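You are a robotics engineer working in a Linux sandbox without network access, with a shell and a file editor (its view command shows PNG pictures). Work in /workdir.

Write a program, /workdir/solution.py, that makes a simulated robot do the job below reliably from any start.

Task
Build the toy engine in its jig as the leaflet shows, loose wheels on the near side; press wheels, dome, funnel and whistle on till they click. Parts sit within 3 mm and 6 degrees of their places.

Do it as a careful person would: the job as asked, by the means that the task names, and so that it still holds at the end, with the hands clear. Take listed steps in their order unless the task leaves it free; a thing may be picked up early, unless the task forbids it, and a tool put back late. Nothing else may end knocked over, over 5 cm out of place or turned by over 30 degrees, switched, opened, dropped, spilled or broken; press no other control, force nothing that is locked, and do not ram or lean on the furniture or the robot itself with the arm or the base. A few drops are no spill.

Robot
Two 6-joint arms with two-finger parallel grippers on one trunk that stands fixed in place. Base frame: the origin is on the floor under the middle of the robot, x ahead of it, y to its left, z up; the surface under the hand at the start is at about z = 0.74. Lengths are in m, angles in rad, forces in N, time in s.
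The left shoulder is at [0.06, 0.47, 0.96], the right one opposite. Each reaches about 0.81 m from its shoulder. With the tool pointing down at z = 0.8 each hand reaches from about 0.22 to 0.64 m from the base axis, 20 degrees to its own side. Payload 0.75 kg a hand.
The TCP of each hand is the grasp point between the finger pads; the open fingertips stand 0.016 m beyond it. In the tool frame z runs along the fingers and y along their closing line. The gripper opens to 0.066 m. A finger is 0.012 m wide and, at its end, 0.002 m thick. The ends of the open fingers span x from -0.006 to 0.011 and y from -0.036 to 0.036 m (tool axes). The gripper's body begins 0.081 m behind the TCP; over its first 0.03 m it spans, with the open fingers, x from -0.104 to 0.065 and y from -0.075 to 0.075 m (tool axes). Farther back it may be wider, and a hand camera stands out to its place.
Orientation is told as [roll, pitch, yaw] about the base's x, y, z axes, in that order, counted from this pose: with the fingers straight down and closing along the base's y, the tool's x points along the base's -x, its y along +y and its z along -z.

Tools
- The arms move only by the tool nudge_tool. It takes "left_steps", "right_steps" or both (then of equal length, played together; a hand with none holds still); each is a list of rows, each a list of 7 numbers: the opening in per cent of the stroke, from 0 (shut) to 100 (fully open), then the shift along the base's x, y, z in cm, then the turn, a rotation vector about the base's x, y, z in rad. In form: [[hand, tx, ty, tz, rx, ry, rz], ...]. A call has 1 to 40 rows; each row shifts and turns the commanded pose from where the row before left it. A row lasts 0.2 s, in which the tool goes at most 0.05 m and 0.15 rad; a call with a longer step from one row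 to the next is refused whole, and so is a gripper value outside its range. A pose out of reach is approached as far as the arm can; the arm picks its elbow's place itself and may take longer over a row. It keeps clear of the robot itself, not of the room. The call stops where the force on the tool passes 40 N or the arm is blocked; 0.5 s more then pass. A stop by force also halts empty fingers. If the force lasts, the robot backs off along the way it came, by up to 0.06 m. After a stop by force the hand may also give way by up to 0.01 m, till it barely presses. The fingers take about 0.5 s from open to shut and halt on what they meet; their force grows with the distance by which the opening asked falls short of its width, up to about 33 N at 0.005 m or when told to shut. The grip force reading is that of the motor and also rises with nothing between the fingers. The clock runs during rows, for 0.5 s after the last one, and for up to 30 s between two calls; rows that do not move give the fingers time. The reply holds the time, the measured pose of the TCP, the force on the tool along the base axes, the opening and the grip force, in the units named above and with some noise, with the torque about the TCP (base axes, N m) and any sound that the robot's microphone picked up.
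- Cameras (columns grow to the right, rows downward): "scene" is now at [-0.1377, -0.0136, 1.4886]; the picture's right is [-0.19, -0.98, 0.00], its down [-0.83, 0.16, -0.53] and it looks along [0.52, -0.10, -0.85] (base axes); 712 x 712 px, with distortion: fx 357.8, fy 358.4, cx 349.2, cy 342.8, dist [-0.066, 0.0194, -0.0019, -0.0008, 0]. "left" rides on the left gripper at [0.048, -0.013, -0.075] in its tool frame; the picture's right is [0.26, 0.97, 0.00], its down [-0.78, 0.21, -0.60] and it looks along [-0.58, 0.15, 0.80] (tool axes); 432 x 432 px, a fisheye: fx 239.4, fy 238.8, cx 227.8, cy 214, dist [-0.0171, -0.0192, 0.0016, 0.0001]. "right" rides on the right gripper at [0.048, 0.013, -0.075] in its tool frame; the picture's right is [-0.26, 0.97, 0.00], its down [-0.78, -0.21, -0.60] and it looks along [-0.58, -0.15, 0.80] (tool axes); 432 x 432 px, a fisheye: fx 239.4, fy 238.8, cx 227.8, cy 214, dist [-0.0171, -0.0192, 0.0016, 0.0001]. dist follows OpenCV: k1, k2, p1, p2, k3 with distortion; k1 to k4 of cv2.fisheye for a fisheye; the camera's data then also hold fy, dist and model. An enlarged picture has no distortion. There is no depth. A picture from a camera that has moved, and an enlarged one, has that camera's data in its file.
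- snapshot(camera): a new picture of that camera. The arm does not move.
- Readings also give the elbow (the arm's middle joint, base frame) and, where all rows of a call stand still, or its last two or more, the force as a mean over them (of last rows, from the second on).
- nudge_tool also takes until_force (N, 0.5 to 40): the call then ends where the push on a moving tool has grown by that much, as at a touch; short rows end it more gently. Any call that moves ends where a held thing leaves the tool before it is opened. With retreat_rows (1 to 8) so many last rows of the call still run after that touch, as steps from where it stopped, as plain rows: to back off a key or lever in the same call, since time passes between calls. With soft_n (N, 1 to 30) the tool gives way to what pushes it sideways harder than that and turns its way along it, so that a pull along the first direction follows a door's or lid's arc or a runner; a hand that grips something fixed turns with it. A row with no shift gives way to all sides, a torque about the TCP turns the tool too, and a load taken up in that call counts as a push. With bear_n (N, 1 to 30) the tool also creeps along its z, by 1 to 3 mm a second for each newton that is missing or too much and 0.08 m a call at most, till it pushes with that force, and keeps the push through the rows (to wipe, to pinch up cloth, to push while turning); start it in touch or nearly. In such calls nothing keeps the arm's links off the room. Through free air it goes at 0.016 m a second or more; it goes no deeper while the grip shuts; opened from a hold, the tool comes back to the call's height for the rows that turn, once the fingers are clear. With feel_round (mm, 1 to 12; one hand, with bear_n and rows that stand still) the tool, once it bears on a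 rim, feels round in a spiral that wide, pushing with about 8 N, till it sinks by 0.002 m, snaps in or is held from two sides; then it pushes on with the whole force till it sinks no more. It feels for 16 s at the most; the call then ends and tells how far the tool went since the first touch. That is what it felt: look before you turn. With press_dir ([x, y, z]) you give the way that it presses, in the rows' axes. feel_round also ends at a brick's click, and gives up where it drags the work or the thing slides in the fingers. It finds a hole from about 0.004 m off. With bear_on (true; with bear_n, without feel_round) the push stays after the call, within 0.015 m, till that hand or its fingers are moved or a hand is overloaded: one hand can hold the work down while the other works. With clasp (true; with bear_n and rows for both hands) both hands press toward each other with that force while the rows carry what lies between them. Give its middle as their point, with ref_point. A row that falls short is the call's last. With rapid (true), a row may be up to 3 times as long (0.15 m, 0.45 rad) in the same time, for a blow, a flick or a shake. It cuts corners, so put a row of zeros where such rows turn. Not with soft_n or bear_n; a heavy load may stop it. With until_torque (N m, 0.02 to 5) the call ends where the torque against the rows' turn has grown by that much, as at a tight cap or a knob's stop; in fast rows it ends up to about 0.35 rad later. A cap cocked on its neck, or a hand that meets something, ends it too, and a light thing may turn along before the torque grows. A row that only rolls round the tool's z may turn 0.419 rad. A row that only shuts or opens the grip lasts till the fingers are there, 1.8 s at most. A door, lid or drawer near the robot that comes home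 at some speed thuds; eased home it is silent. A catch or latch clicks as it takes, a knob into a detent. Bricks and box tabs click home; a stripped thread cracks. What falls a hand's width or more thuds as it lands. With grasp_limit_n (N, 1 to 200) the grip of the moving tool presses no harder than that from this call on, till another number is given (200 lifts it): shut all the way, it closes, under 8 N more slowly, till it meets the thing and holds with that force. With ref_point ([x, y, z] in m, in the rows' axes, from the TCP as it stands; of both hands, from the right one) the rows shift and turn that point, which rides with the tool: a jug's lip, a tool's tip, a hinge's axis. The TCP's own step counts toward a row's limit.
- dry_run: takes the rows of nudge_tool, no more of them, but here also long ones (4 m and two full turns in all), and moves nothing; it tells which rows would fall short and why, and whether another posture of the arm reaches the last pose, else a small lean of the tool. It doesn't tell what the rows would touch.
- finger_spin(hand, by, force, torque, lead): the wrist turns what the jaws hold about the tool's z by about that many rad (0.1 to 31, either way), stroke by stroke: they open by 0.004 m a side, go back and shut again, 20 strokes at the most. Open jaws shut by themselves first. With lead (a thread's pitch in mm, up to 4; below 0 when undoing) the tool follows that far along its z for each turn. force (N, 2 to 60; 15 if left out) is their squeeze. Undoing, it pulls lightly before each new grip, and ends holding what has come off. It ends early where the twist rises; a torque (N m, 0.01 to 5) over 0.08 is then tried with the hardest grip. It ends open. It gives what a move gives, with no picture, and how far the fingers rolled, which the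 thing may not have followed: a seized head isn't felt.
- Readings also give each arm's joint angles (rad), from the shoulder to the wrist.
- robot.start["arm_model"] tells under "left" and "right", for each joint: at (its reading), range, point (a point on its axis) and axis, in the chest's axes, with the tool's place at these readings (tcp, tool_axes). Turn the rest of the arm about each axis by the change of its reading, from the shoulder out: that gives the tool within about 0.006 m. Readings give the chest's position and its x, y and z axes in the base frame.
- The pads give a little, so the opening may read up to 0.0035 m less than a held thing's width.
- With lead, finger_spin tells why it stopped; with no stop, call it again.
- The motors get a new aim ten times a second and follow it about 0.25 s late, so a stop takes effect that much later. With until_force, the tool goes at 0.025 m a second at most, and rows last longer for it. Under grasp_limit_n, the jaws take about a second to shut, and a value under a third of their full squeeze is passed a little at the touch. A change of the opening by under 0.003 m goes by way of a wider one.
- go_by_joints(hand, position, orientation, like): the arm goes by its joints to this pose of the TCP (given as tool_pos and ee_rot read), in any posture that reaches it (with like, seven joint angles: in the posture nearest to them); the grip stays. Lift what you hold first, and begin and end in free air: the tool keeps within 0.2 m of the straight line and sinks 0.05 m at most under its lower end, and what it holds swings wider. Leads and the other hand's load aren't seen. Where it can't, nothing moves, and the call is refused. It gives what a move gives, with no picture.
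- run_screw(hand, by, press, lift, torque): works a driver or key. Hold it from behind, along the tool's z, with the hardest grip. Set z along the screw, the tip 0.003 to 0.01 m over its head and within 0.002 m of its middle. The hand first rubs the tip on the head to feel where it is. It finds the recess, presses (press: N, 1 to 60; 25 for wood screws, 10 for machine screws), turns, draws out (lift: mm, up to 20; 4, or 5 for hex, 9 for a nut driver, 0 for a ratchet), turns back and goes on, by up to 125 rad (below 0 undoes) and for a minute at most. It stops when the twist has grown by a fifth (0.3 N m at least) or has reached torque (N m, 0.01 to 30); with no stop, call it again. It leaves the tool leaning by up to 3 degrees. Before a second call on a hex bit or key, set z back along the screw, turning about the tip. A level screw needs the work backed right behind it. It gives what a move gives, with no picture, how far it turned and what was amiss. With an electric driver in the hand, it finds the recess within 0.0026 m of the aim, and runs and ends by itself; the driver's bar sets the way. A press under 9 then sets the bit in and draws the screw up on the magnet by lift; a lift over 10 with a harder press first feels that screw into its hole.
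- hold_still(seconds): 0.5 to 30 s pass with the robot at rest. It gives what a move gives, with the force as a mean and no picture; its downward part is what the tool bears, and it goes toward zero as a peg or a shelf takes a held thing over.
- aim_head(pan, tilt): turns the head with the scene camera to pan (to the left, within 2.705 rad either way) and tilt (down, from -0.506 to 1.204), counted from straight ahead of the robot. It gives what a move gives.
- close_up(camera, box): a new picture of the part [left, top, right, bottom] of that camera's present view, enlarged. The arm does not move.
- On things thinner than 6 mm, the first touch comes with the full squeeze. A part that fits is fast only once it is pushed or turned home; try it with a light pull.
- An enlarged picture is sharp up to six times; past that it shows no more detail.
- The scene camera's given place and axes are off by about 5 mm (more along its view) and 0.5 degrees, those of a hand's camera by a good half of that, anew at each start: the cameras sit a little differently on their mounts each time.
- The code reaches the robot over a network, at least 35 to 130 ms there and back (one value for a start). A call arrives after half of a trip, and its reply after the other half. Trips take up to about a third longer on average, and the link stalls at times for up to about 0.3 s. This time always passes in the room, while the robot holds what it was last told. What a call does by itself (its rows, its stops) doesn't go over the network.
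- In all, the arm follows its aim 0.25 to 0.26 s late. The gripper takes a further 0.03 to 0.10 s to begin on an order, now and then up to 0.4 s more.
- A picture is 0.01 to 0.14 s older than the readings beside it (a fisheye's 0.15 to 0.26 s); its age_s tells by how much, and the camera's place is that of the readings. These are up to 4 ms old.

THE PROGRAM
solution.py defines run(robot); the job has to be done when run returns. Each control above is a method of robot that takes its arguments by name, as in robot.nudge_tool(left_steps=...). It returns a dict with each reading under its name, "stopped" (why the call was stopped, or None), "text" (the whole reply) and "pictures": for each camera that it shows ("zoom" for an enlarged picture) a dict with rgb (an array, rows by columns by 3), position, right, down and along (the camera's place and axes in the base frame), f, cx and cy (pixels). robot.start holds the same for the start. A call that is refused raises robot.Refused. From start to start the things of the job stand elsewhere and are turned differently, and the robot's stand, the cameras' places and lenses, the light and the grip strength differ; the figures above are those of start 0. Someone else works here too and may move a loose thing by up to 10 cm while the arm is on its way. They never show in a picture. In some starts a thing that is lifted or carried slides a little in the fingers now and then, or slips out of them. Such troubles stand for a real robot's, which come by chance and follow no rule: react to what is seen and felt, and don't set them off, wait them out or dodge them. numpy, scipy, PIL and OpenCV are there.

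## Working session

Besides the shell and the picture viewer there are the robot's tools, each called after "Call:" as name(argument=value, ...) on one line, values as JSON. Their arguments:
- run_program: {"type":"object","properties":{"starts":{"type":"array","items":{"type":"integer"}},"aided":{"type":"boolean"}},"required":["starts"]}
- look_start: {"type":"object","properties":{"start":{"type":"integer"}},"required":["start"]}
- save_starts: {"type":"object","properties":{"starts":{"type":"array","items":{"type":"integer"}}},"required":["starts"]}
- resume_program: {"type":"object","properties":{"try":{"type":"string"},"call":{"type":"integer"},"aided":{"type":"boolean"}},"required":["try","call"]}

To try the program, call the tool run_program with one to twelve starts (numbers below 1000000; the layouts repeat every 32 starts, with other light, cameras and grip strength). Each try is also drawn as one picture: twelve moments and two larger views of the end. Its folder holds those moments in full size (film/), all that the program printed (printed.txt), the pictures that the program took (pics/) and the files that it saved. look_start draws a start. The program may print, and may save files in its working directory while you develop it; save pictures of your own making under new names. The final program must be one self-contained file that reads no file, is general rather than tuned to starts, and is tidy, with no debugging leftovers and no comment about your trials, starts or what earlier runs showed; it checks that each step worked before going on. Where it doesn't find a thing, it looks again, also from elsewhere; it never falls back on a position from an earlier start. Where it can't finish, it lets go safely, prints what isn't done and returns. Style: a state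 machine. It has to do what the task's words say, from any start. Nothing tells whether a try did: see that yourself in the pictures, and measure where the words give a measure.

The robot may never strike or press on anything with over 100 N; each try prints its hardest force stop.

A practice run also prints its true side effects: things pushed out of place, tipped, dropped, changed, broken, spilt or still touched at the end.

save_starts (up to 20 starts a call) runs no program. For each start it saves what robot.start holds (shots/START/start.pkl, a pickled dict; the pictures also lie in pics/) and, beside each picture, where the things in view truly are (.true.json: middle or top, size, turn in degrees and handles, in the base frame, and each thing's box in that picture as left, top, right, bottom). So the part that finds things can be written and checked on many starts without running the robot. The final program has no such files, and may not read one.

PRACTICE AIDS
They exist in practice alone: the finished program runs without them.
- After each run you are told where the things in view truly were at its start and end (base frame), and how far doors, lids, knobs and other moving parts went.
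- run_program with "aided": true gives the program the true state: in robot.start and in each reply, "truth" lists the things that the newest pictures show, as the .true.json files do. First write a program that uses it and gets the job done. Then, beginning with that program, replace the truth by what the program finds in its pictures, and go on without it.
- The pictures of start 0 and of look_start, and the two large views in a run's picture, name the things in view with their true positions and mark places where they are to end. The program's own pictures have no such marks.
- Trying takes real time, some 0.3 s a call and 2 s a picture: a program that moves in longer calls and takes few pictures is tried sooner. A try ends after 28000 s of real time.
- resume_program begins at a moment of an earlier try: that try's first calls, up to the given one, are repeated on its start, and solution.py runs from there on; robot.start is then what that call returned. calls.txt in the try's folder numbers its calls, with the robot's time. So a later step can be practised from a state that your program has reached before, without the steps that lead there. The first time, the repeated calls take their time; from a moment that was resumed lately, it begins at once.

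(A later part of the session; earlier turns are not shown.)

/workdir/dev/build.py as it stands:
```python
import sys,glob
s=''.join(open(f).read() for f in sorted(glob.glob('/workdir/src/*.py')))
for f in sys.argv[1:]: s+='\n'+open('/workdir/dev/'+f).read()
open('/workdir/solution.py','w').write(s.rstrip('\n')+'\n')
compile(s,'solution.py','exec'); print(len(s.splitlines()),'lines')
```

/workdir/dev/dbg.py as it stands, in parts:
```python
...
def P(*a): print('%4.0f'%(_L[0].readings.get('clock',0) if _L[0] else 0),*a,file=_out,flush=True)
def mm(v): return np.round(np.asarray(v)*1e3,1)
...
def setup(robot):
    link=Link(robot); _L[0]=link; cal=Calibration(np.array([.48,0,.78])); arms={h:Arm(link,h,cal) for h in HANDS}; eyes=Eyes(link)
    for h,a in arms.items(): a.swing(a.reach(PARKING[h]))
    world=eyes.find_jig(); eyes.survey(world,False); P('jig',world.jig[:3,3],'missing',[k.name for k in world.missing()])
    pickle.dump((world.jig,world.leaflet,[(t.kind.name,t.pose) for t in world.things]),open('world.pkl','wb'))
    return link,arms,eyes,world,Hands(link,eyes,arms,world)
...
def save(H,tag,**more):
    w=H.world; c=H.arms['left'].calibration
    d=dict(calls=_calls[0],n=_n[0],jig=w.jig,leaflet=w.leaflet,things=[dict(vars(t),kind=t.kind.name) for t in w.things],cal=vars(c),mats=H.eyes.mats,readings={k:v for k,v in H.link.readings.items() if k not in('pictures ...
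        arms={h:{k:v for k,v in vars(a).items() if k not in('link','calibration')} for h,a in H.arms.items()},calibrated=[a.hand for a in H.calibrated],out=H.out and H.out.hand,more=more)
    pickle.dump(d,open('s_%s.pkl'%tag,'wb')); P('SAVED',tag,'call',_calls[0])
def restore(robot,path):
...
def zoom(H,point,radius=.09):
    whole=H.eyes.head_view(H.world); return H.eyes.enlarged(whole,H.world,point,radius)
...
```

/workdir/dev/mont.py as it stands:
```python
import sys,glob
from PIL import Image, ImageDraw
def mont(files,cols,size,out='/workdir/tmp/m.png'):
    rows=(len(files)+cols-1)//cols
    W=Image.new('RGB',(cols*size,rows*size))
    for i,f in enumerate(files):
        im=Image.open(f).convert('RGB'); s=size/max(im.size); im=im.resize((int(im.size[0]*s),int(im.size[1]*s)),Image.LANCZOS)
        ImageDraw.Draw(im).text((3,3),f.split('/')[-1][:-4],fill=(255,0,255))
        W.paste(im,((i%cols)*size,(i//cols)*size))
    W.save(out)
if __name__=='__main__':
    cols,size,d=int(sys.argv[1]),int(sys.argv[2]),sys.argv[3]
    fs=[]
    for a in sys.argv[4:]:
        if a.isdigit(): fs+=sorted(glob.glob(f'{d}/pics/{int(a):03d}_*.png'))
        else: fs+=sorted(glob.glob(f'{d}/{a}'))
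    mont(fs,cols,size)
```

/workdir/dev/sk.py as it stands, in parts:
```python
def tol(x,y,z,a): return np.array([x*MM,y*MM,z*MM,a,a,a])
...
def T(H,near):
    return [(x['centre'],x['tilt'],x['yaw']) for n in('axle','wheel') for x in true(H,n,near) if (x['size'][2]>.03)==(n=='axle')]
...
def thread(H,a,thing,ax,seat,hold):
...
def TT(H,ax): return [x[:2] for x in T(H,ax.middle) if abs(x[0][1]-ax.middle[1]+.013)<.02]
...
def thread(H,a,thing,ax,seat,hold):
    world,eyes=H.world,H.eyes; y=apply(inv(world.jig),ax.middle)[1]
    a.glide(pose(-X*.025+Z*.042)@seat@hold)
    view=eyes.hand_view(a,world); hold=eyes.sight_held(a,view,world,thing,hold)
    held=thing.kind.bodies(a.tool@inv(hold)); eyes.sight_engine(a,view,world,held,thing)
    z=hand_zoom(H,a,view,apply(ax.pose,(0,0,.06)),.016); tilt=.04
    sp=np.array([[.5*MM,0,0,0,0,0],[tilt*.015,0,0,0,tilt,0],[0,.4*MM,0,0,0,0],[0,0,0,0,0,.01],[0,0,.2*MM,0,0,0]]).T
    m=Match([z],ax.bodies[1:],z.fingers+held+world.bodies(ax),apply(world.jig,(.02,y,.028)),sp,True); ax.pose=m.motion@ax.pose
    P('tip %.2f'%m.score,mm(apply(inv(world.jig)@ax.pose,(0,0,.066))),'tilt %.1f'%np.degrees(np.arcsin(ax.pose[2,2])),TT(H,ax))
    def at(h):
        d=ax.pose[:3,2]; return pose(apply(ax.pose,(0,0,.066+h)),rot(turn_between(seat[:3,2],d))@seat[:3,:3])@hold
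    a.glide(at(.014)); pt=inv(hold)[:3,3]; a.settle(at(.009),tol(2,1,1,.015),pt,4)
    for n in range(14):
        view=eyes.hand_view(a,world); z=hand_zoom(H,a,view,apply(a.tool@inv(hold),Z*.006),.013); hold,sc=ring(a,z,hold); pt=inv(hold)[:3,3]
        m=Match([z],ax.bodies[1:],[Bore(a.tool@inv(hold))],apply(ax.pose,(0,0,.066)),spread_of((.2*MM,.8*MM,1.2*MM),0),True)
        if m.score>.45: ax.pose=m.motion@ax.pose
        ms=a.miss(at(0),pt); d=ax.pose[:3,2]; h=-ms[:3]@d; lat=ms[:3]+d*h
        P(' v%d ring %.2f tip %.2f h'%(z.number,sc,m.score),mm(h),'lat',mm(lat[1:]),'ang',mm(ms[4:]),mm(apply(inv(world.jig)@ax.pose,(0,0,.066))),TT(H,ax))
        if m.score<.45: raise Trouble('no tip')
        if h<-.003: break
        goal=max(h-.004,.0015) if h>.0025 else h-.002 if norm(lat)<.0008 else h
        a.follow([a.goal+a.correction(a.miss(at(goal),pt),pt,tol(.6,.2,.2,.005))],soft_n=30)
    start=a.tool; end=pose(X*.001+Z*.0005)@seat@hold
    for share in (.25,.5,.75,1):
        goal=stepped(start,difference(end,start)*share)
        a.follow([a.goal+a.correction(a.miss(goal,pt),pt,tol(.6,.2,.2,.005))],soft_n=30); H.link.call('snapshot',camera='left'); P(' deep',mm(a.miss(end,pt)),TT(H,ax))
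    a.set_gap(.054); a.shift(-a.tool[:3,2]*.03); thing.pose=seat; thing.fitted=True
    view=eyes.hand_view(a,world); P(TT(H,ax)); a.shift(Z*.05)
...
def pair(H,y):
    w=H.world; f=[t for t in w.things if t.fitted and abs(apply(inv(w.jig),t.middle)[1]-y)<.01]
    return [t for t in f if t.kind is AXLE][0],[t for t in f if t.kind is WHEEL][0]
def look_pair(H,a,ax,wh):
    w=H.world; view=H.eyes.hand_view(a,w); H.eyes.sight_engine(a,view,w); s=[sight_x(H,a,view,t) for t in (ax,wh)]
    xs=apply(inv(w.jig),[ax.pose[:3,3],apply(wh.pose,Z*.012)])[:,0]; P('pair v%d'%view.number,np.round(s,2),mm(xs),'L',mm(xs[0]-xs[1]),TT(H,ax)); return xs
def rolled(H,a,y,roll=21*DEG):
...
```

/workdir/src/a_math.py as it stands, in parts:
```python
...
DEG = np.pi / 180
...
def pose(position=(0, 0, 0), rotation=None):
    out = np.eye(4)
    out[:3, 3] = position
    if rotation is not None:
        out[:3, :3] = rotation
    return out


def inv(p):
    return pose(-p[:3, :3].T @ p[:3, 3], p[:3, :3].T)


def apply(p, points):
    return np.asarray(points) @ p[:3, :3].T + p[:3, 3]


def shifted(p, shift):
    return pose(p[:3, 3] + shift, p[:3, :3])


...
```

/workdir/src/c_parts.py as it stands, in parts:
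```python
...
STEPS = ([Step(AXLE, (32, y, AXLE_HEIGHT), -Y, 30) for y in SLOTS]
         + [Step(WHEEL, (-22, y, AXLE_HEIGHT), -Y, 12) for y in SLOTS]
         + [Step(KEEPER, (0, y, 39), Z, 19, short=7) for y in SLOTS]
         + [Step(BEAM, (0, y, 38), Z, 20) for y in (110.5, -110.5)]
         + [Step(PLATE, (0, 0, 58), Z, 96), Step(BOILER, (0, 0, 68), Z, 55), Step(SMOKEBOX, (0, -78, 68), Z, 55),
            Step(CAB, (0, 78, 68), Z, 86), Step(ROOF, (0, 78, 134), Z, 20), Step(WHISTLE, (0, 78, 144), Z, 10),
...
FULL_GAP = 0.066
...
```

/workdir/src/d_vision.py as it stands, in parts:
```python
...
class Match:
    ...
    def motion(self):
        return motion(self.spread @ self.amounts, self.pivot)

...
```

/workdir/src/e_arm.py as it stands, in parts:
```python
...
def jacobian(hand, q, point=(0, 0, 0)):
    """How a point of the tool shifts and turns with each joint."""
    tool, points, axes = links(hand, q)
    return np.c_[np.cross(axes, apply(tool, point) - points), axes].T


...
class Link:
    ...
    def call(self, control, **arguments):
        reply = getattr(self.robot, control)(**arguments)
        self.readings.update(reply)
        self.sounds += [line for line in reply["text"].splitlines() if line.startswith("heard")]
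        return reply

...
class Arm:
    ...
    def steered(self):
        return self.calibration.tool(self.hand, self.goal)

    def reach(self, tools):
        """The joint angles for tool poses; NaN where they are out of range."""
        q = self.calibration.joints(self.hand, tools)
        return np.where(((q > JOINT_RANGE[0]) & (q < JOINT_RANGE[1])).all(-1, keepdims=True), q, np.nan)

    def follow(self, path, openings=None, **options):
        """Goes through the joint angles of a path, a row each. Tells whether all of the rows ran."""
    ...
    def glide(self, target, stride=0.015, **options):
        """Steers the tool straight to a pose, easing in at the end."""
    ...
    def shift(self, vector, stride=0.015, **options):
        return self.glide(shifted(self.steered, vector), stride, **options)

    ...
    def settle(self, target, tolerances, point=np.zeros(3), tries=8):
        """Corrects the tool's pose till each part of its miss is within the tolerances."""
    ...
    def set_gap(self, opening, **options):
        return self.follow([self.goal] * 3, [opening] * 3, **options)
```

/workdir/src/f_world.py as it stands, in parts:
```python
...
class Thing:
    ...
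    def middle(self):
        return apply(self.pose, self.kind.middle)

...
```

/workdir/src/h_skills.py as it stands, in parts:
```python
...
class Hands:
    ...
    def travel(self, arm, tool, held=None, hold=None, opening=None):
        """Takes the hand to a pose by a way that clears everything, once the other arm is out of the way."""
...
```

View /workdir/tmp/m.png

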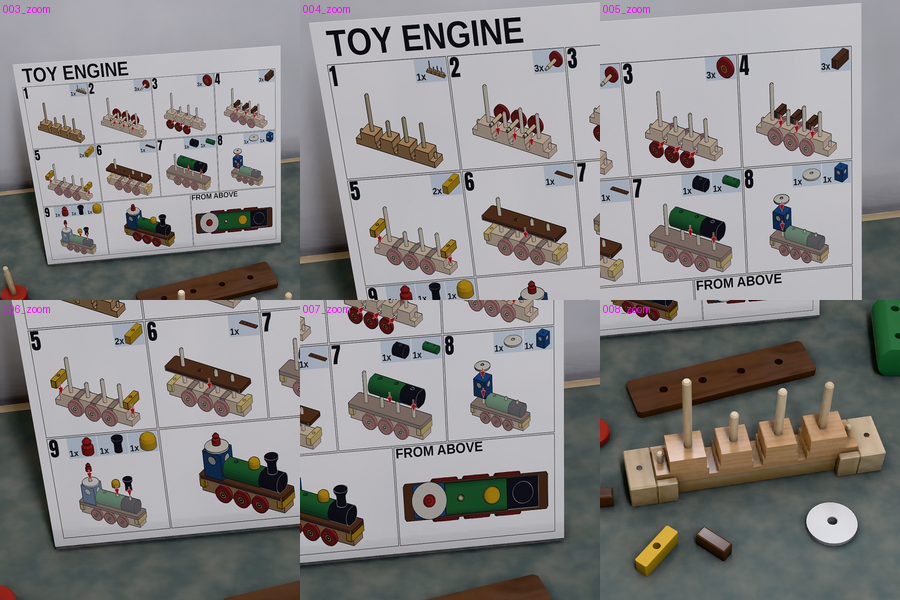

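```bash
cd /workdir && grep -l snap runs/*/o.txt runs/*/printed.txt runs/*/calls.txt; for f in $(grep -l snap runs/*/o.txt); do echo == $f; cut -c1-220 $f | tail -45; done; cat dev/e9.py | head -40
```

```text
runs/015_start5/o.txt
runs/016_start5/o.txt
runs/002_start0/calls.txt
runs/004_start0/calls.txt
runs/005_start0/calls.txt
runs/006_start0/calls.txt
runs/006_start1/calls.txt
runs/006_start10/calls.txt
runs/006_start2/calls.txt
runs/006_start5/calls.txt
runs/006_start8/calls.txt
runs/012_start1/calls.txt
runs/012_start3/calls.txt
runs/012_start4/calls.txt
runs/012_start6/calls.txt
runs/012_start7/calls.txt
runs/012_start9/calls.txt
runs/013_start5/calls.txt
runs/014_start5/calls.txt
runs/015_start5/calls.txt
runs/016_start5/calls.txt
runs/017_start5/calls.txt
runs/018_start5/calls.txt
runs/019_start5/calls.txt
runs/020_start5/calls.txt
runs/021_start5/calls.txt
runs/022_start5/calls.txt
runs/023_start5/calls.txt
runs/024_start5/calls.txt
runs/025_start5/calls.txt
runs/026_start5/calls.txt
runs/027_start5/calls.txt
runs/028_start5/calls.txt
== runs/015_start5/o.txt
   8 jig [0.42 0.06 0.74] missing []
  75 SAVED cal call 33
  86 locate v9 True 1.00 [ 0.4 -1.5  0.2  0.   0.   0. ] z 0.2
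  88 locate v10 True 1.00 [-0.2  0.   0.3  0.   0.   0. ] z 0.5
  92 at grasp True [-0.7 -0.4  0.4 -1.9  7.8 -3.5]
  95 closed gap 43.0 miss [-2.7 -1.5 -1.1 -5.5  9.2 -8.9] 30.5
  96 lifted gap 43.0
 102 held 11 [-0.9 -0.  -1.9  4.7 10.8  0.8]
 102 True [-0.3 -0.1 -0.3  0.   0.   0. ]
 106  adv left 12.1 lag -1.7 miss [  0.5   0.2 -12.1  -2.4   1.6   1.5] F [-1.4, 1.6, 0.8] gap 42.9
 106  adv left 11.3 lag -0.5 miss [ -0.2   0.6 -11.3  -0.6   4.3   1.5] F [-0.6, 0.3, 1.8] gap 42.9
 107  adv left 10.1 lag 0.3 miss [ -0.8   0.1 -10.1  -0.1   5.1   2. ] F [0.8, -0.6, 2.2] gap 42.9
 108  adv left 7.3 lag -0.5 miss [-0.1 -0.4 -7.3 -0.3  4.8  2. ] F [0.3, -2.0, 1.9] gap 42.9
 110 [{'centre': [0.498, 0.184, 0.773], 'size': [0.044, 0.044, 0.066], 'yaw': 42.0, 'tilt': 0, 'foot_top_z': [0.74, 0.806]}, {'centre': [0.498, 0.183, 0.802], 'size': [0.044, 0.042, 0.012], 'yaw': -45.0, 'tilt': 0, 'foot
 113 SAVED on call 66
 119 press 5.8 lag -0.6 F [0.7, 0.7, 2.0] [([0.498, 0.184, 0.773], 0), ([0.498, 0.183, 0.802], 0)]
 121 press 4.2 lag -0.3 F [-0.5, 0.3, 1.6] [([0.498, 0.184, 0.773], 0), ([0.498, 0.183, 0.802], 0)]
 123 press 2.5 lag 0.0 F [-0.2, 1.1, 2.0] [([0.498, 0.184, 0.773], 0), ([0.498, 0.183, 0.802], 0)]
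 125 press 1.3 lag 0.9 F [-0.1, -0.2, 4.0] [([0.498, 0.184, 0.773], 0), ([0.498, 0.183, 0.801], 1)]
 126 press 0.7 lag 2.3 F [-0.9, 0.4, 6.6] [([0.498, 0.183, 0.773], 0), ([0.499, 0.183, 0.801], 2)]
 128 press 0.5 lag 5.1 F [-5.5, 4.2, 9.1] [([0.499, 0.183, 0.773], 0), ([0.499, 0.183, 0.801], 2)]
 130 press 0.5 lag 8.1 F [-2.8, 1.6, 13.3] [([0.5, 0.183, 0.773], 1), ([0.5, 0.182, 0.801], 3)]
 132 press 0.9 lag 11.4 F [-0.8, 0.0, 16.2] [([0.501, 0.182, 0.774], 1), ([0.501, 0.181, 0.802], 3)]
 134 press 0.7 lag 14.3 F [-2.1, 1.8, 18.3] [([0.502, 0.181, 0.774], 1), ([0.502, 0.181, 0.802], 3)]
 136 press 0.7 lag 17.3 F [-1.7, 1.6, 21.4] [([0.503, 0.181, 0.773], 1), ([0.503, 0.18, 0.802], 3)]
 138 press 0.7 lag 20.3 F [-2.5, 1.5, 22.6] [([0.503, 0.18, 0.773], 1), ([0.504, 0.18, 0.801], 3)]
 140 press 0.5 lag 23.1 F [-2.8, 2.2, 25.0] [([0.504, 0.179, 0.773], 1), ([0.505, 0.179, 0.801], 3)]
 142 press 0.3 lag 25.9 F [-5.5, 3.4, 29.1] [([0.505, 0.179, 0.773], 1), ([0.506, 0.178, 0.801], 3)]
 144 press 0.3 lag 28.9 F [-5.2, 3.5, 31.0] [([0.507, 0.178, 0.773], 1), ([0.507, 0.177, 0.801], 3)]
 146 #113 nudge_tool heard: snap
== runs/016_start5/o.txt
 117 press 3.7 lag -0.6 F [1.4, -0.5, 1.3] [([0.498, 0.183, 0.802], 0)]
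 118 press 2.9 lag 0.1 F [0.7, -1.0, 1.4] [([0.498, 0.183, 0.802], 0)]
 119 press 1.9 lag 0.6 F [-1.2, -0.1, 3.0] [([0.498, 0.183, 0.802], 1)]
 120 press 1.5 lag 1.6 F [-1.2, 0.7, 3.6] [([0.499, 0.183, 0.801], 1)]
 121 #79 nudge_tool heard: snap
 121 press 0.6 lag 2.3 F [-2.9, 0.9, 6.3] [([0.499, 0.183, 0.801], 0)]
def run(robot):
    link,arms,eyes,world,H=setup(robot)
    a=arms['left']; H.calibrate(a); save(H,'cal')
    for k,step in enumerate(STEPS[:3]):
        for n in range(3):
            plans=[(Planner(world,{'left':a},t).plan(t,step),t) for t in world.things if t.kind is step.kind and not t.fitted]
            plan,thing=min([p for p in plans if p[0] and p[0][3]],key=lambda p:p[0][0])
            P('PLAN',k,plan[0],thing.pose[:3,3],'tool z',plan[1].tool[:3,2],plan[2].tool[:3,2],'x',plan[2].tool[:3,0])
            hold=pick(H,thing,plan[1])
            if hold is not None: break
        seat,hold=above(H,thing,step,plan[2],hold,.004)
        p=np.array([0,0,.032])
        a.settle(pose(Z*.026)@seat@hold,tol(1,.7,3,.015),apply(inv(hold),p))
        advance(H,a,seat,hold,Z,p,.026,.008,.006)
        seat,hold=look(H,a,thing,pose(-Z*step.short)@plan[2].place,hold)
        a.settle(pose(Z*.008)@seat@hold,tol(.6,.6,2,.012),apply(inv(hold),p))
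        advance(H,a,seat,hold,Z,p,.008,-.003,.003,3*MM)
        look(H,a,thing,seat,hold)
        a.glide(shifted(a.tool,-Z*0.0005))
        a.set_gap(plan[2].grasp.release+.006)
        thing.pose,thing.fitted=world.jig@step.place,True
        a.shift(-a.tool[:3,2]*.02)
        view=eyes.hand_view(a,world); eyes.sight_engine(a,view,world,(),thing)
        m=Match([view],thing.bodies,view.fingers+world.bodies(thing),thing.middle,spread_of((3*MM,1*MM,2*MM),(0,.05,.03)))
        P('placed v%d'%view.number,'%.2f'%m.score,mm(difference(m.motion@thing.pose,thing.pose)))
        a.shift(Z*.04); save(H,'axle%d'%k)
    H.park(); zoom(H,world.jig[:3,3],.15)
```

```bash
cd /workdir && cut -c1-230 runs/025_start5/o.txt | tail -32; cat dev/e16.py; cut -c1-260 runs/027_start5/o.txt | tail -22
```

```text
 246 tip 0.79 [-33.  -52.6  34.5] tilt 2.2 [([0.429, -0.003, 0.774], 88)]
 251  v26 ring 0.73 tip 0.87 h 9.5 lat [-0.3  1.1] ang [-1.2 -2.4] [-32.9 -52.3  34.7] [([0.429, -0.003, 0.774], 88), ([0.382, -0.004, 0.774], 88)]
 253  v28 ring 0.79 tip 0.87 h 5.7 lat [ 0.  -0.1] ang [-1.1 -1.3] [-33.1 -52.4  34.8] [([0.429, -0.003, 0.774], 88), ([0.386, -0.004, 0.775], 88)]
 255  v30 ring 0.78 tip 0.90 h 2.0 lat [0.4 0.6] ang [4.5 3.7] [-33.1 -52.3  34.9] [([0.429, -0.003, 0.774], 88), ([0.389, -0.004, 0.774], 89)]
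 258  v32 ring 0.76 tip 0.69 h 0.2 lat [-0.1  0.4] ang [1.2 3.7] [-33.3 -52.   34. ] [([0.429, -0.003, 0.773], 89), ([0.391, -0.003, 0.773], 88)]
 260  v34 ring 0.75 tip 0.70 h -1.3 lat [0.4 0.2] ang [ 2.8 -0.4] [-33.4 -52.   35. ] [([0.429, -0.003, 0.774], 88), ([0.392, -0.004, 0.774], 89)]
 262  v36 ring 0.75 tip 0.68 h -3.8 lat [0.1 0.2] ang [-0.9 -2.8] [-33.2 -52.3  34.6] [([0.429, -0.003, 0.774], 88), ([0.395, -0.003, 0.774], 88)]
 263  deep [  7.1   0.9  -2.2  -0.3 -30.6 -16.6] [([0.429, -0.003, 0.774], 87), ([0.397, -0.004, 0.776], 89)]
 264  deep [  4.4  -1.   -1.1  -0.7 -32.3 -20.3] [([0.429, -0.002, 0.774], 88), ([0.399, -0.002, 0.774], 89)]
 265  deep [  2.7   0.    0.5  -5.9 -23.4 -11.2] [([0.43, -0.003, 0.773], 90), ([0.401, -0.003, 0.773], 89)]
 266  deep [-0.3  1.2 -0.4  3.5 -8.1 -9.3] [([0.433, -0.003, 0.773], 89), ([0.404, -0.004, 0.774], 90)]
 270 [([0.433, -0.003, 0.773], 90), ([0.404, -0.003, 0.773], 90)]
 272 SAVED on0 call 196
def run(robot):
    link,arms,eyes,world,H,m=restore(robot,'/workdir/runs/017_start5/s_wheel.pkl'); a=arms['left']
    thing=world.things[m['wheel']]; hold=m['hold']
    axs=sorted([t for t in world.things if t.fitted],key=lambda t:t.middle[1])
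    for k,ax in enumerate(axs):
        y=apply(inv(world.jig),ax.middle)[1]; seat=pose(Y*y)@m['seat']
        ax.pose=motion(np.array([.0005,0,0,0,.05,0]),apply(world.jig,(.02,0,.028)))@ax.pose
        if k:
            thing=[t for t in world.things if t.kind is WHEEL and not t.fitted][0]; pl=Planner(world,{'left':a},thing)
            g=[g for g in grasps_of(WHEEL) if norm(difference(g.tool,hold)[3:])<.1 or norm(difference(pose(rotation=rot(Z*np.pi))@g.tool,hold)[3:])<.1][0]
            hold=pick(H,thing,pl.pick(a,g,WHEEL,thing.pose)); H.travel(a,pose(-X*.025+Z*.042)@seat@hold,thing,hold)
        thread(H,a,thing,ax,seat,hold)
        save(H,'on%d'%k)
 273 [(0.03, -5, -1, 12.0), (0.07, -10, -1, 10.8)]
 279 pair v38 [0.   0.88] [ 35.  -33.1] L 68.1 [([0.432, -0.003, 0.773], 90), ([0.403, -0.003, 0.772], 90)]
 290 pair v39 [0.   0.74] [ 35.  -32.9] L 67.9 [([0.432, -0.003, 0.773], 90), ([0.404, -0.003, 0.772], 90)]
 290 SAVED hover call 211
 290 start far [ 26.5 -49.6  54.8] near [-35.6 -51.5  31.4] lag [-1.3  0.1 -0.5] gap 66.3 0.1 [1.0, -1.4, 2.7] [([0.432, -0.003, 0.773], 90), ([0.404, -0.003, 0.773], 90)]
 291 drag far [ 26.5 -49.5  54.6] near [-35.6 -51.4  31.2] lag [-0.1  0.2  0.6] gap 66.3 0.1 [2.5, -0.6, 2.5] [([0.432, -0.003, 0.773], 90), ([0.404, -0.003, 0.773], 90)]
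 292 drag far [ 27.6 -49.3  54.4] near [-34.3 -51.4  30.6] lag [2.2 0.4 1.5] gap 66.3 0.0 [3.0, -2.4, 2.9] [([0.432, -0.003, 0.773], 88), ([0.403, -0.003, 0.774], 89)]
 293 drag far [ 28. -49.  54.] near [-33.9 -51.2  30.1] lag [3.8 0.6 2.4] gap 66.3 0.1 [2.6, -2.5, 4.3] [([0.432, -0.003, 0.774], 87), ([0.403, -0.003, 0.775], 89)]
 294 press far [ 28.1 -49.5  53.9] near [-33.7 -51.7  30. ] lag [3.9 0.1 4.2] gap 66.3 0.1 [1.8, -0.9, 3.7] [([0.432, -0.003, 0.774], 86), ([0.403, -0.003, 0.776], 88)]
 295 press far [ 27.9 -49.7  53.7] near [-33.9 -51.9  29.8] lag [ 3.7 -0.1  6.1] gap 66.3 0.1 [0.6, 1.6, 5.2] [([0.432, -0.003, 0.774], 86), ([0.403, -0.004, 0.776], 88)]
 296 press far [ 28.3 -50.2  53.8] near [-33.4 -52.6  29.7] lag [ 4.1 -0.6  8. ] gap 66.3 0.0 [0.7, 0.4, 7.7] [([0.432, -0.003, 0.774], 85), ([0.403, -0.004, 0.776], 89)]
 297 close far [ 27.6 -50.4  53.6] near [-32.4 -52.6  29.8] lag [ 4.2 -0.7  7.9] gap 64.6 7.6 [-0.1, 0.0, 8.6] [([0.432, -0.003, 0.774], 85), ([0.404, -0.004, 0.777], 90)]
 299 close far [ 21.5 -52.   49.7] near [-32.6 -54.   28.7] lag [ 1.1 -2.2  5.5] gap 58.0 1.3 [0.9, 0.2, 4.4] [([0.434, -0.003, 0.774], 92), ([0.404, -0.003, 0.772], 92)]
 300 close far [ 21.4 -52.2  49.5] near [-32.3 -54.1  28.7] lag [ 1.3 -2.3  5.4] gap 57.6 11.9 [-0.6, 0.3, 7.7] [([0.433, -0.003, 0.774], 92), ([0.404, -0.003, 0.772], 92)]
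 306 close far [ 21.3 -52.2  49.7] near [-31.9 -54.   29. ] lag [ 1.3 -2.2  5.7] gap 57.1 29.8 [-0.3, 1.5, 8.9] [([0.434, -0.003, 0.774], 93), ([0.404, -0.003, 0.772], 93)]
 309 open far [ 25.4 -52.3  51.5] near [-35.9 -54.3  27.6] lag [ 1.4 -2.4  5.9] gap 65.9 0.1 [0.9, -2.6, -0.6] [([0.438, -0.003, 0.773], 90), ([0.404, -0.003, 0.772], 92)]
 310 up far [ 26.1 -54.6  67.7] near [-35.6 -56.3  44.5] lag [ 2.1 -4.7 10.4] gap 65.9 0.1 [1.7, -1.5, -4.0] [([0.438, -0.003, 0.773], 90), ([0.404, -0.003, 0.772], 92)]
 312 pair v40 [0.   0.85] [ 35. -33.] L 68.0 [([0.438, -0.003, 0.773], 90), ([0.404, -0.003, 0.772], 92)]
```

```bash
cd /workdir && python3 dev/mont.py 3 400 runs/028_start5 251 268 270 && ls runs/028_start5/film | head -20
```

```text
00_271s.png
01_271s.png
02_286s.png
03_286s.png
04_286s.png
05_286s.png
06_301s.png
07_301s.png
08_301s.png
09_301s.png
10_309s.png
11_309s.png
```

View /workdir/tmp/m.png

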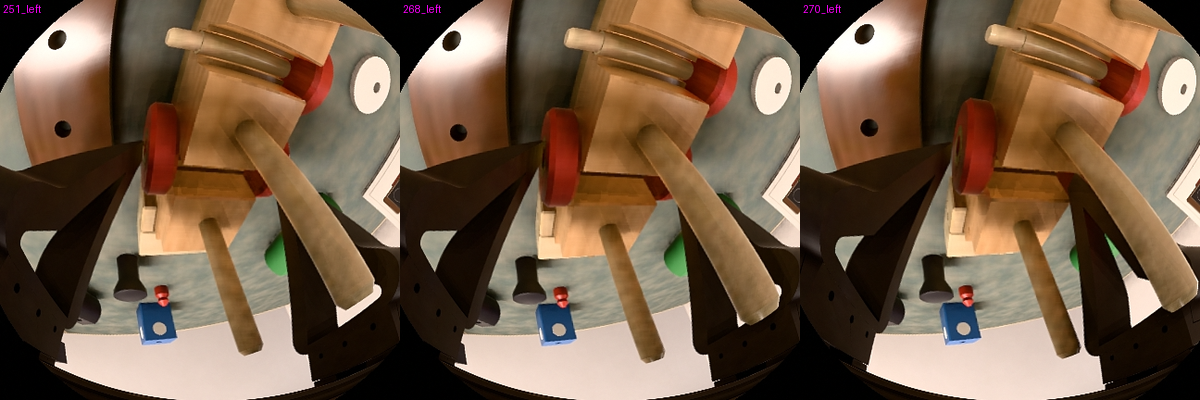

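```bash
cd /workdir && sed -i 's/end=pose(X\*.001+Z\*.0005)@seat@hold/end=pose(-X*.002+Z*.0005)@seat@hold/' dev/sk.py && cat >> dev/sk.py <<'EOF'
COMPLIANCE=np.array([2.9,2.9,2.1,4,4,4])*1e-3
def bear(a,q,force,point,rows=3):
    goal=q+COMPLIANCE*(jacobian(a.hand,q,point)[:3].T@force)
    return a.follow(np.linspace(a.goal,goal,rows+1)[1:],soft_n=30)
def click(H,a,y,N=12,F=9):
    link,world=H.link,H.world; ax,wh=pair(H,y)
    tool,far=rolled(H,a,y,19.5*DEG); s=np.array([1,-1,1])
    H.travel(a,shifted(tool,X*.02+Z*.03),opening=FULL_GAP)
    a.glide(shifted(tool,X*.023+Z*.007)); xs=look_pair(H,a,ax,wh)
    t=shifted(tool,X*(xs[1]-.0015+.0622))
    a.settle(shifted(t,Z*.003),tol(.5,1,1,.01),far); a.settle(shifted(t,Z*.0005),tol(.4,.8,.5,.01),far)
    def show(tag):
        link.call('snapshot',camera='left'); g=np.array([1,a.gap/.0658,1])
        P(tag,'far',mm(apply(inv(world.jig)@a.tool,far*g)),'near',mm(apply(inv(world.jig)@a.tool,far*g*s)),'lag',mm(a.tool[:3,3]-a.steered[:3,3]),'gap',mm(a.gap),link.readings['left_gripper_force'],link.readings['left_force'],TT(H,ax))
    show('start'); q=a.reach(shifted(t,-Z*.0005))
    for n in (2,6,N): bear(a,q,-Z*n,far); show('bear %d'%n)
    a.set_gap(a.gap-.0055,grasp_limit_n=F); show('close')
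    bear(a,a.q,Z*0,far); show('relax')
    a.set_gap(FULL_GAP,grasp_limit_n=200); show('open')
    a.shift(Z*.03); look_pair(H,a,ax,wh)
EOF
cat > dev/e20.py <<'EOF'
def run(robot):
    link,arms,eyes,world,H,m=restore(robot,'/workdir/runs/017_start5/s_wheel.pkl'); a=arms['left']
    thing=world.things[m['wheel']]; hold=m['hold']
    axs=sorted([t for t in world.things if t.fitted],key=lambda t:t.middle[1]); ax=axs[0]
    y=apply(inv(world.jig),ax.middle)[1]; seat=pose(Y*y)@m['seat']
    ax.pose=motion(np.array([.0005,0,0,0,.05,0]),apply(world.jig,(.02,0,.028)))@ax.pose
    thread(H,a,thing,ax,seat,hold); ax.pose=world.jig@STEPS[2].place
    save(H,'on0'); P([TT(H,t) for t in axs])
    click(H,a,-.052); save(H,'click0'); zoom(H,world.jig[:3,3],.15); P([TT(H,t) for t in axs])
EOF
python3 dev/build.py dbg.py sk.py e20.py
```

```text
1759 lines
```

Call:
resume_program(try="017_start5", call=154, aided=true)

```text
start 5: the program ran to its end; ended at 299 s after 74 calls; force stops 0; side effects: none; picture: runs/029_start5/film.png
truly, at the start (base frame, m): wheeled axle middle [0.278, 0.414, 0.773], turned -28.0 degrees; walnut keeper middle [0.596, 0.196, 0.749], turned 84.0 degrees; wheeled axle middle [0.232, 0.303, 0.773], turned -97.0 degrees; walnut keeper middle [0.347, 0.292, 0.749], turned 25.0 degrees; wheeled axle middle [0.498, 0.184, 0.773], turned 42.0 degrees; walnut keeper middle [0.247, 0.163, 0.749], turned -153.0 degrees; yellow buffer beam middle [0.595, 0.28, 0.75], turned 6.0 degrees; yellow buffer beam middle [0.255, 0.096, 0.75], turned -30.0 degrees; walnut footplate middle [0.34, 0.071, 0.745], turned -83.0 degrees; green boiler middle [0.58, -0.105, 0.762], turned -90.0 degrees; black smokebox middle [0.313, -0.252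, 0.762], turned -66.0 degrees; blue cab middle [0.429, -0.333, 0.773], turned -97.0 degrees; white cab roof middle [0.565, 0.077, 0.745], turned 39.0 degrees; loose red wheel middle [0.422, 0.281, 0.746], turned -44.0 degrees; loose red wheel middle [0.397, 0.362, 0.746], turned 59.0 degrees; loose red wheel middle [0.257, 0.495, 0.746], turned 179.0 degrees
truly, at the end (base frame, m): wheeled axle middle [0.43, 0.101, 0.775], turned -61.0 degrees; walnut keeper middle [0.596, 0.196, 0.749], turned 84.0 degrees; wheeled axle middle [0.429, 0.049, 0.774], turned -87.0 degrees; walnut keeper middle [0.347, 0.292, 0.749], turned 25.0 degrees; wheeled axle middle [0.43, -0.003, 0.773], turned -90.0 degrees; walnut keeper middle [0.247, 0.163, 0.749], turned -153.0 degrees; yellow buffer beam middle [0.255, 0.096, 0.75], turned -30.0 degrees; walnut footplate middle [0.34, 0.071, 0.745], turned -83.0 degrees; green boiler middle [0.58, -0.105, 0.762], turned -90.0 degrees; black smokebox middle [0.313, -0.252, 0.762], turned -66.0 degrees; blue cab middle [0.429, -0.333, 0.773], turned -97.0 degrees; white cab roof middle [0.565, 0.077, 0.745], turned 39.0 degrees; loose red wheel middle [0.422, 0.281, 0.746], turned -44.0 degrees; loose red wheel middle [0.403, -0.003, 0.773], turned 90.0 degrees; loose red wheel middle [0.257, 0.495, 0.746], turned 179.0 degrees; yellow dome middle [0.249, -0.358, 0.752], turned 157.0 degrees
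```

```bash
cd /workdir && cut -c1-230 runs/029_start5/o.txt | tail -24
```

```text
 260  v34 ring 0.75 tip 0.75 h 0.3 lat [0.7 0.4] ang [0.9 1.6] [-32.9 -52.5  35.1] [([0.429, -0.003, 0.774], 88), ([0.391, -0.004, 0.774], 88)]
 262  v36 ring 0.75 tip 0.71 h -0.9 lat [-0.   0.1] ang [7.9 1.6] [-33.  -52.3  35.7] [([0.429, -0.003, 0.774], 87), ([0.393, -0.003, 0.775], 89)]
 265  v38 ring 0.76 tip 0.66 h -2.1 lat [0.1 0.3] ang [4.6 1. ] [-33.2 -51.8  35. ] [([0.429, -0.003, 0.774], 88), ([0.393, -0.003, 0.774], 89)]
 267  v40 ring 0.73 tip 0.66 h -3.3 lat [0. 0.] ang [3.6 0.8] [-33.2 -51.4  34.4] [([0.429, -0.002, 0.773], 89), ([0.395, -0.002, 0.774], 89)]
 268  deep [  5.   -1.   -1.   -2.4 -35.  -18.9] [([0.429, -0.002, 0.774], 88), ([0.396, -0.002, 0.774], 89)]
 269  deep [  2.4   0.7  -1.7  -3.5 -25.6 -12.2] [([0.429, -0.003, 0.774], 87), ([0.399, -0.004, 0.775], 89)]
 270  deep [  1.1   0.9  -2.   -1.  -16.9 -10.5] [([0.43, -0.003, 0.774], 87), ([0.4, -0.004, 0.775], 90)]
 271  deep [ 0.1  0.4  0.2 -6.9 -9.5 -7. ] [([0.43, -0.003, 0.773], 89), ([0.401, -0.003, 0.773], 90)]
 275 [([0.43, -0.003, 0.773], 90), ([0.401, -0.003, 0.772], 90)]
 277 SAVED on0 call 204
 277 [[([0.43, -0.003, 0.773], 90), ([0.401, -0.003, 0.772], 90)], [([0.429, 0.049, 0.774], 86)], [([0.43, 0.101, 0.775], 84)]]
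 277 [(0.03, -5, -1, 11.1), (0.07, -10, -1, 10.9)]
 285 pair v42 [0.   0.86] [ 32.  -35.3] L 67.3 [([0.43, -0.003, 0.773], 90), ([0.401, -0.003, 0.772], 90)]
 287 start far [ 25.7 -49.9  55.7] near [-36.6 -51.8  33.9] lag [-1.8  0.4  1.2] gap 66.0 0.2 [-3.3, 6.4, 2.0] [([0.43, -0.003, 0.773], 90), ([0.401, -0.003, 0.772], 90)]
 288 bear 2 far [ 26.3 -48.5  54.2] near [-35.8 -50.5  32. ] lag [1.5 0.5 2.2] gap 66.0 0.0 [2.6, -1.7, 4.0] [([0.43, -0.003, 0.773], 88), ([0.401, -0.003, 0.774], 88)]
 290 bear 6 far [ 27.1 -47.6  53.5] near [-35.  -49.6  31.1] lag [ 3.5 -0.3  6.5] gap 66.0 0.2 [-1.5, 5.7, 6.3] [([0.43, -0.003, 0.774], 86), ([0.402, -0.003, 0.775], 86)]
 291 bear 12 far [ 27.2 -46.8  53.1] near [-34.9 -48.9  30.8] lag [ 5.8 -2.6 13.9] gap 66.0 0.3 [-1.5, 4.5, 10.5] [([0.43, -0.003, 0.774], 86), ([0.402, -0.003, 0.776], 86)]
 293 #218 nudge_tool heard: snap
 293 close far [ 26.3 -47.1  53.1] near [-34.1 -49.1  31.4] lag [ 5.8 -2.9 14.2] gap 64.2 7.7 [1.4, -0.9, 11.7] [([0.43, -0.003, 0.774], 87), ([0.402, -0.003, 0.775], 87)]
 294 relax far [ 24.4 -47.7  54.7] near [-33.8 -49.9  33.5] lag [-0.9 -0.6  1.9] gap 62.0 0.1 [4.5, -8.5, -3.8] [([0.43, -0.003, 0.773], 90), ([0.403, -0.003, 0.773], 90)]
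 296 open far [ 26.3 -47.5  55.7] near [-35.5 -49.9  33.1] lag [-0.8 -0.5  2.2] gap 65.9 0.0 [3.0, -5.1, -2.6] [([0.43, -0.003, 0.773], 90), ([0.403, -0.003, 0.773], 90)]
 298 pair v43 [0.  0.9] [ 32.  -33.3] L 65.3 [([0.43, -0.003, 0.773], 90), ([0.403, -0.003, 0.773], 90)]
 298 SAVED click0 call 226
 298 [[([0.43, -0.003, 0.773], 90), ([0.403, -0.003, 0.773], 90)], [([0.429, 0.049, 0.774], 86)], [([0.43, 0.101, 0.775], 84)]]
```

```bash
cd /workdir && grep -E "after|before|axle v" runs/017_start5/o.txt | cut -c1-200; grep -hE "0\.101|0\.049" runs/02[0-9]_start5/o.txt | cut -c1-250 | head; cat > dev/e21.py <<'EOF'
def run(robot):
    link,arms,eyes,world,H=setup(robot)
    P([(t.kind.name,round(t.score,2)) for t in world.things if t.score<.85])
EOF
python3 dev/build.py dbg.py e21.py
```

```text
 115 before release [-0.3  0.8 -1.3  6.7 -4.4 -3.6] [([0.429, 0.101, 0.775], 90, -89.0)]
 119 axle v11 0.00 0 tip [-34.  52.  33.] tilt 0.0
 119 after [([0.429, 0.101, 0.774], 86, -70.0)]
 158 before release [-0.6 -0.5 -0.1  4.2 -1.5 -5. ] [([0.429, 0.101, 0.774], 87, -73.0), ([0.428, 0.049, 0.773], 90, -90.0)]
 162 axle v15 0.00 0 tip [-34.   0.  33.] tilt 0.0
 162 after [([0.429, 0.101, 0.774], 86, -70.0), ([0.428, 0.049, 0.774], 88, -88.0)]
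 204 before release [-0.7 -1.  -0.3  2.  -2.6 -1.7] [([0.429, 0.049, 0.774], 88, -88.0), ([0.428, -0.002, 0.773], 90, -90.0)]
 208 axle v19 0.00 0 tip [-34. -52.  33.] tilt 0.0
 208 after [([0.429, 0.049, 0.774], 88, -88.0), ([0.429, -0.003, 0.774], 88, -86.0)]
 244 axle v22 0.00 0 tip [-34.   0.  33.] tilt 0.0
 282 ENTER 2.5:[0.5 0.3] -0.2:[-0.8 -0.2] -2.1:[-1.3 -0.8] -3.9:[1.1 0.3] ang [0.2 0.3] [([0.43, 0.049, 0.774], 87), ([0.396, 0.048, 0.775], 87)] e 5
 295 ENTER 2.9:[ 0.7 -0.2] 0.3:[-0.8 -0.2] -1.0:[ 0.  -0.6] -2.9:[-0.9  0.8] -4.6:[0.6 0.6] ang [6.1 2.1] [([0.431, 0.049, 0.775], 83), ([0.397, 0.048, 0.779], 84)] e 5
 308 ENTER 2.0:[-0.2  0.6] -0.2:[ 0.7 -0.4] -2.1:[0.2 0.3] -3.2:[ 1.  -0.1] ang [ 2.2 -0.2] [([0.431, 0.049, 0.776], 82), ([0.396, 0.049, 0.781], 83)] e 4
 322 ENTER 3.9:[-0.1  0.2] 2.6:[-0.5  0.1] 1.3:[ 0.1 -0.1] -1.0:[0.6 0.5] -2.9:[0.  0.1] -4.5:[1.1 0.3] ang [3.3 5.4] [([0.431, 0.049, 0.775], 83), ([0.397, 0.049, 0.779], 84)] e 5
 352 ENTER 2.3:[-0.5  0.3] 0.9:[-1.1  0.2] -1.7:[0.7 0.5] -2.8:[0.  0.3] -5.4:[0.2 0.1] ang [1.6 5.1] [([0.435, 0.101, 0.775], 83), ([0.398, 0.101, 0.779], 85)] e 2
 364 ENTER 3.7:[-0.4  0.2] 2.7:[-0.6  0.1] -0.5:[1.9 0.1] -3.1:[0.3 0.4] ang [-2.9 -3. ] [([0.396, 0.101, 0.779], 84)] e None
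 247 [([0.43, 0.101, 0.775], 85)]
 250 [([0.43, 0.101, 0.775], 85)]
 253 [([0.429, 0.049, 0.774], 87)]
 256 [([0.429, 0.049, 0.774], 87)]
1535 lines
```

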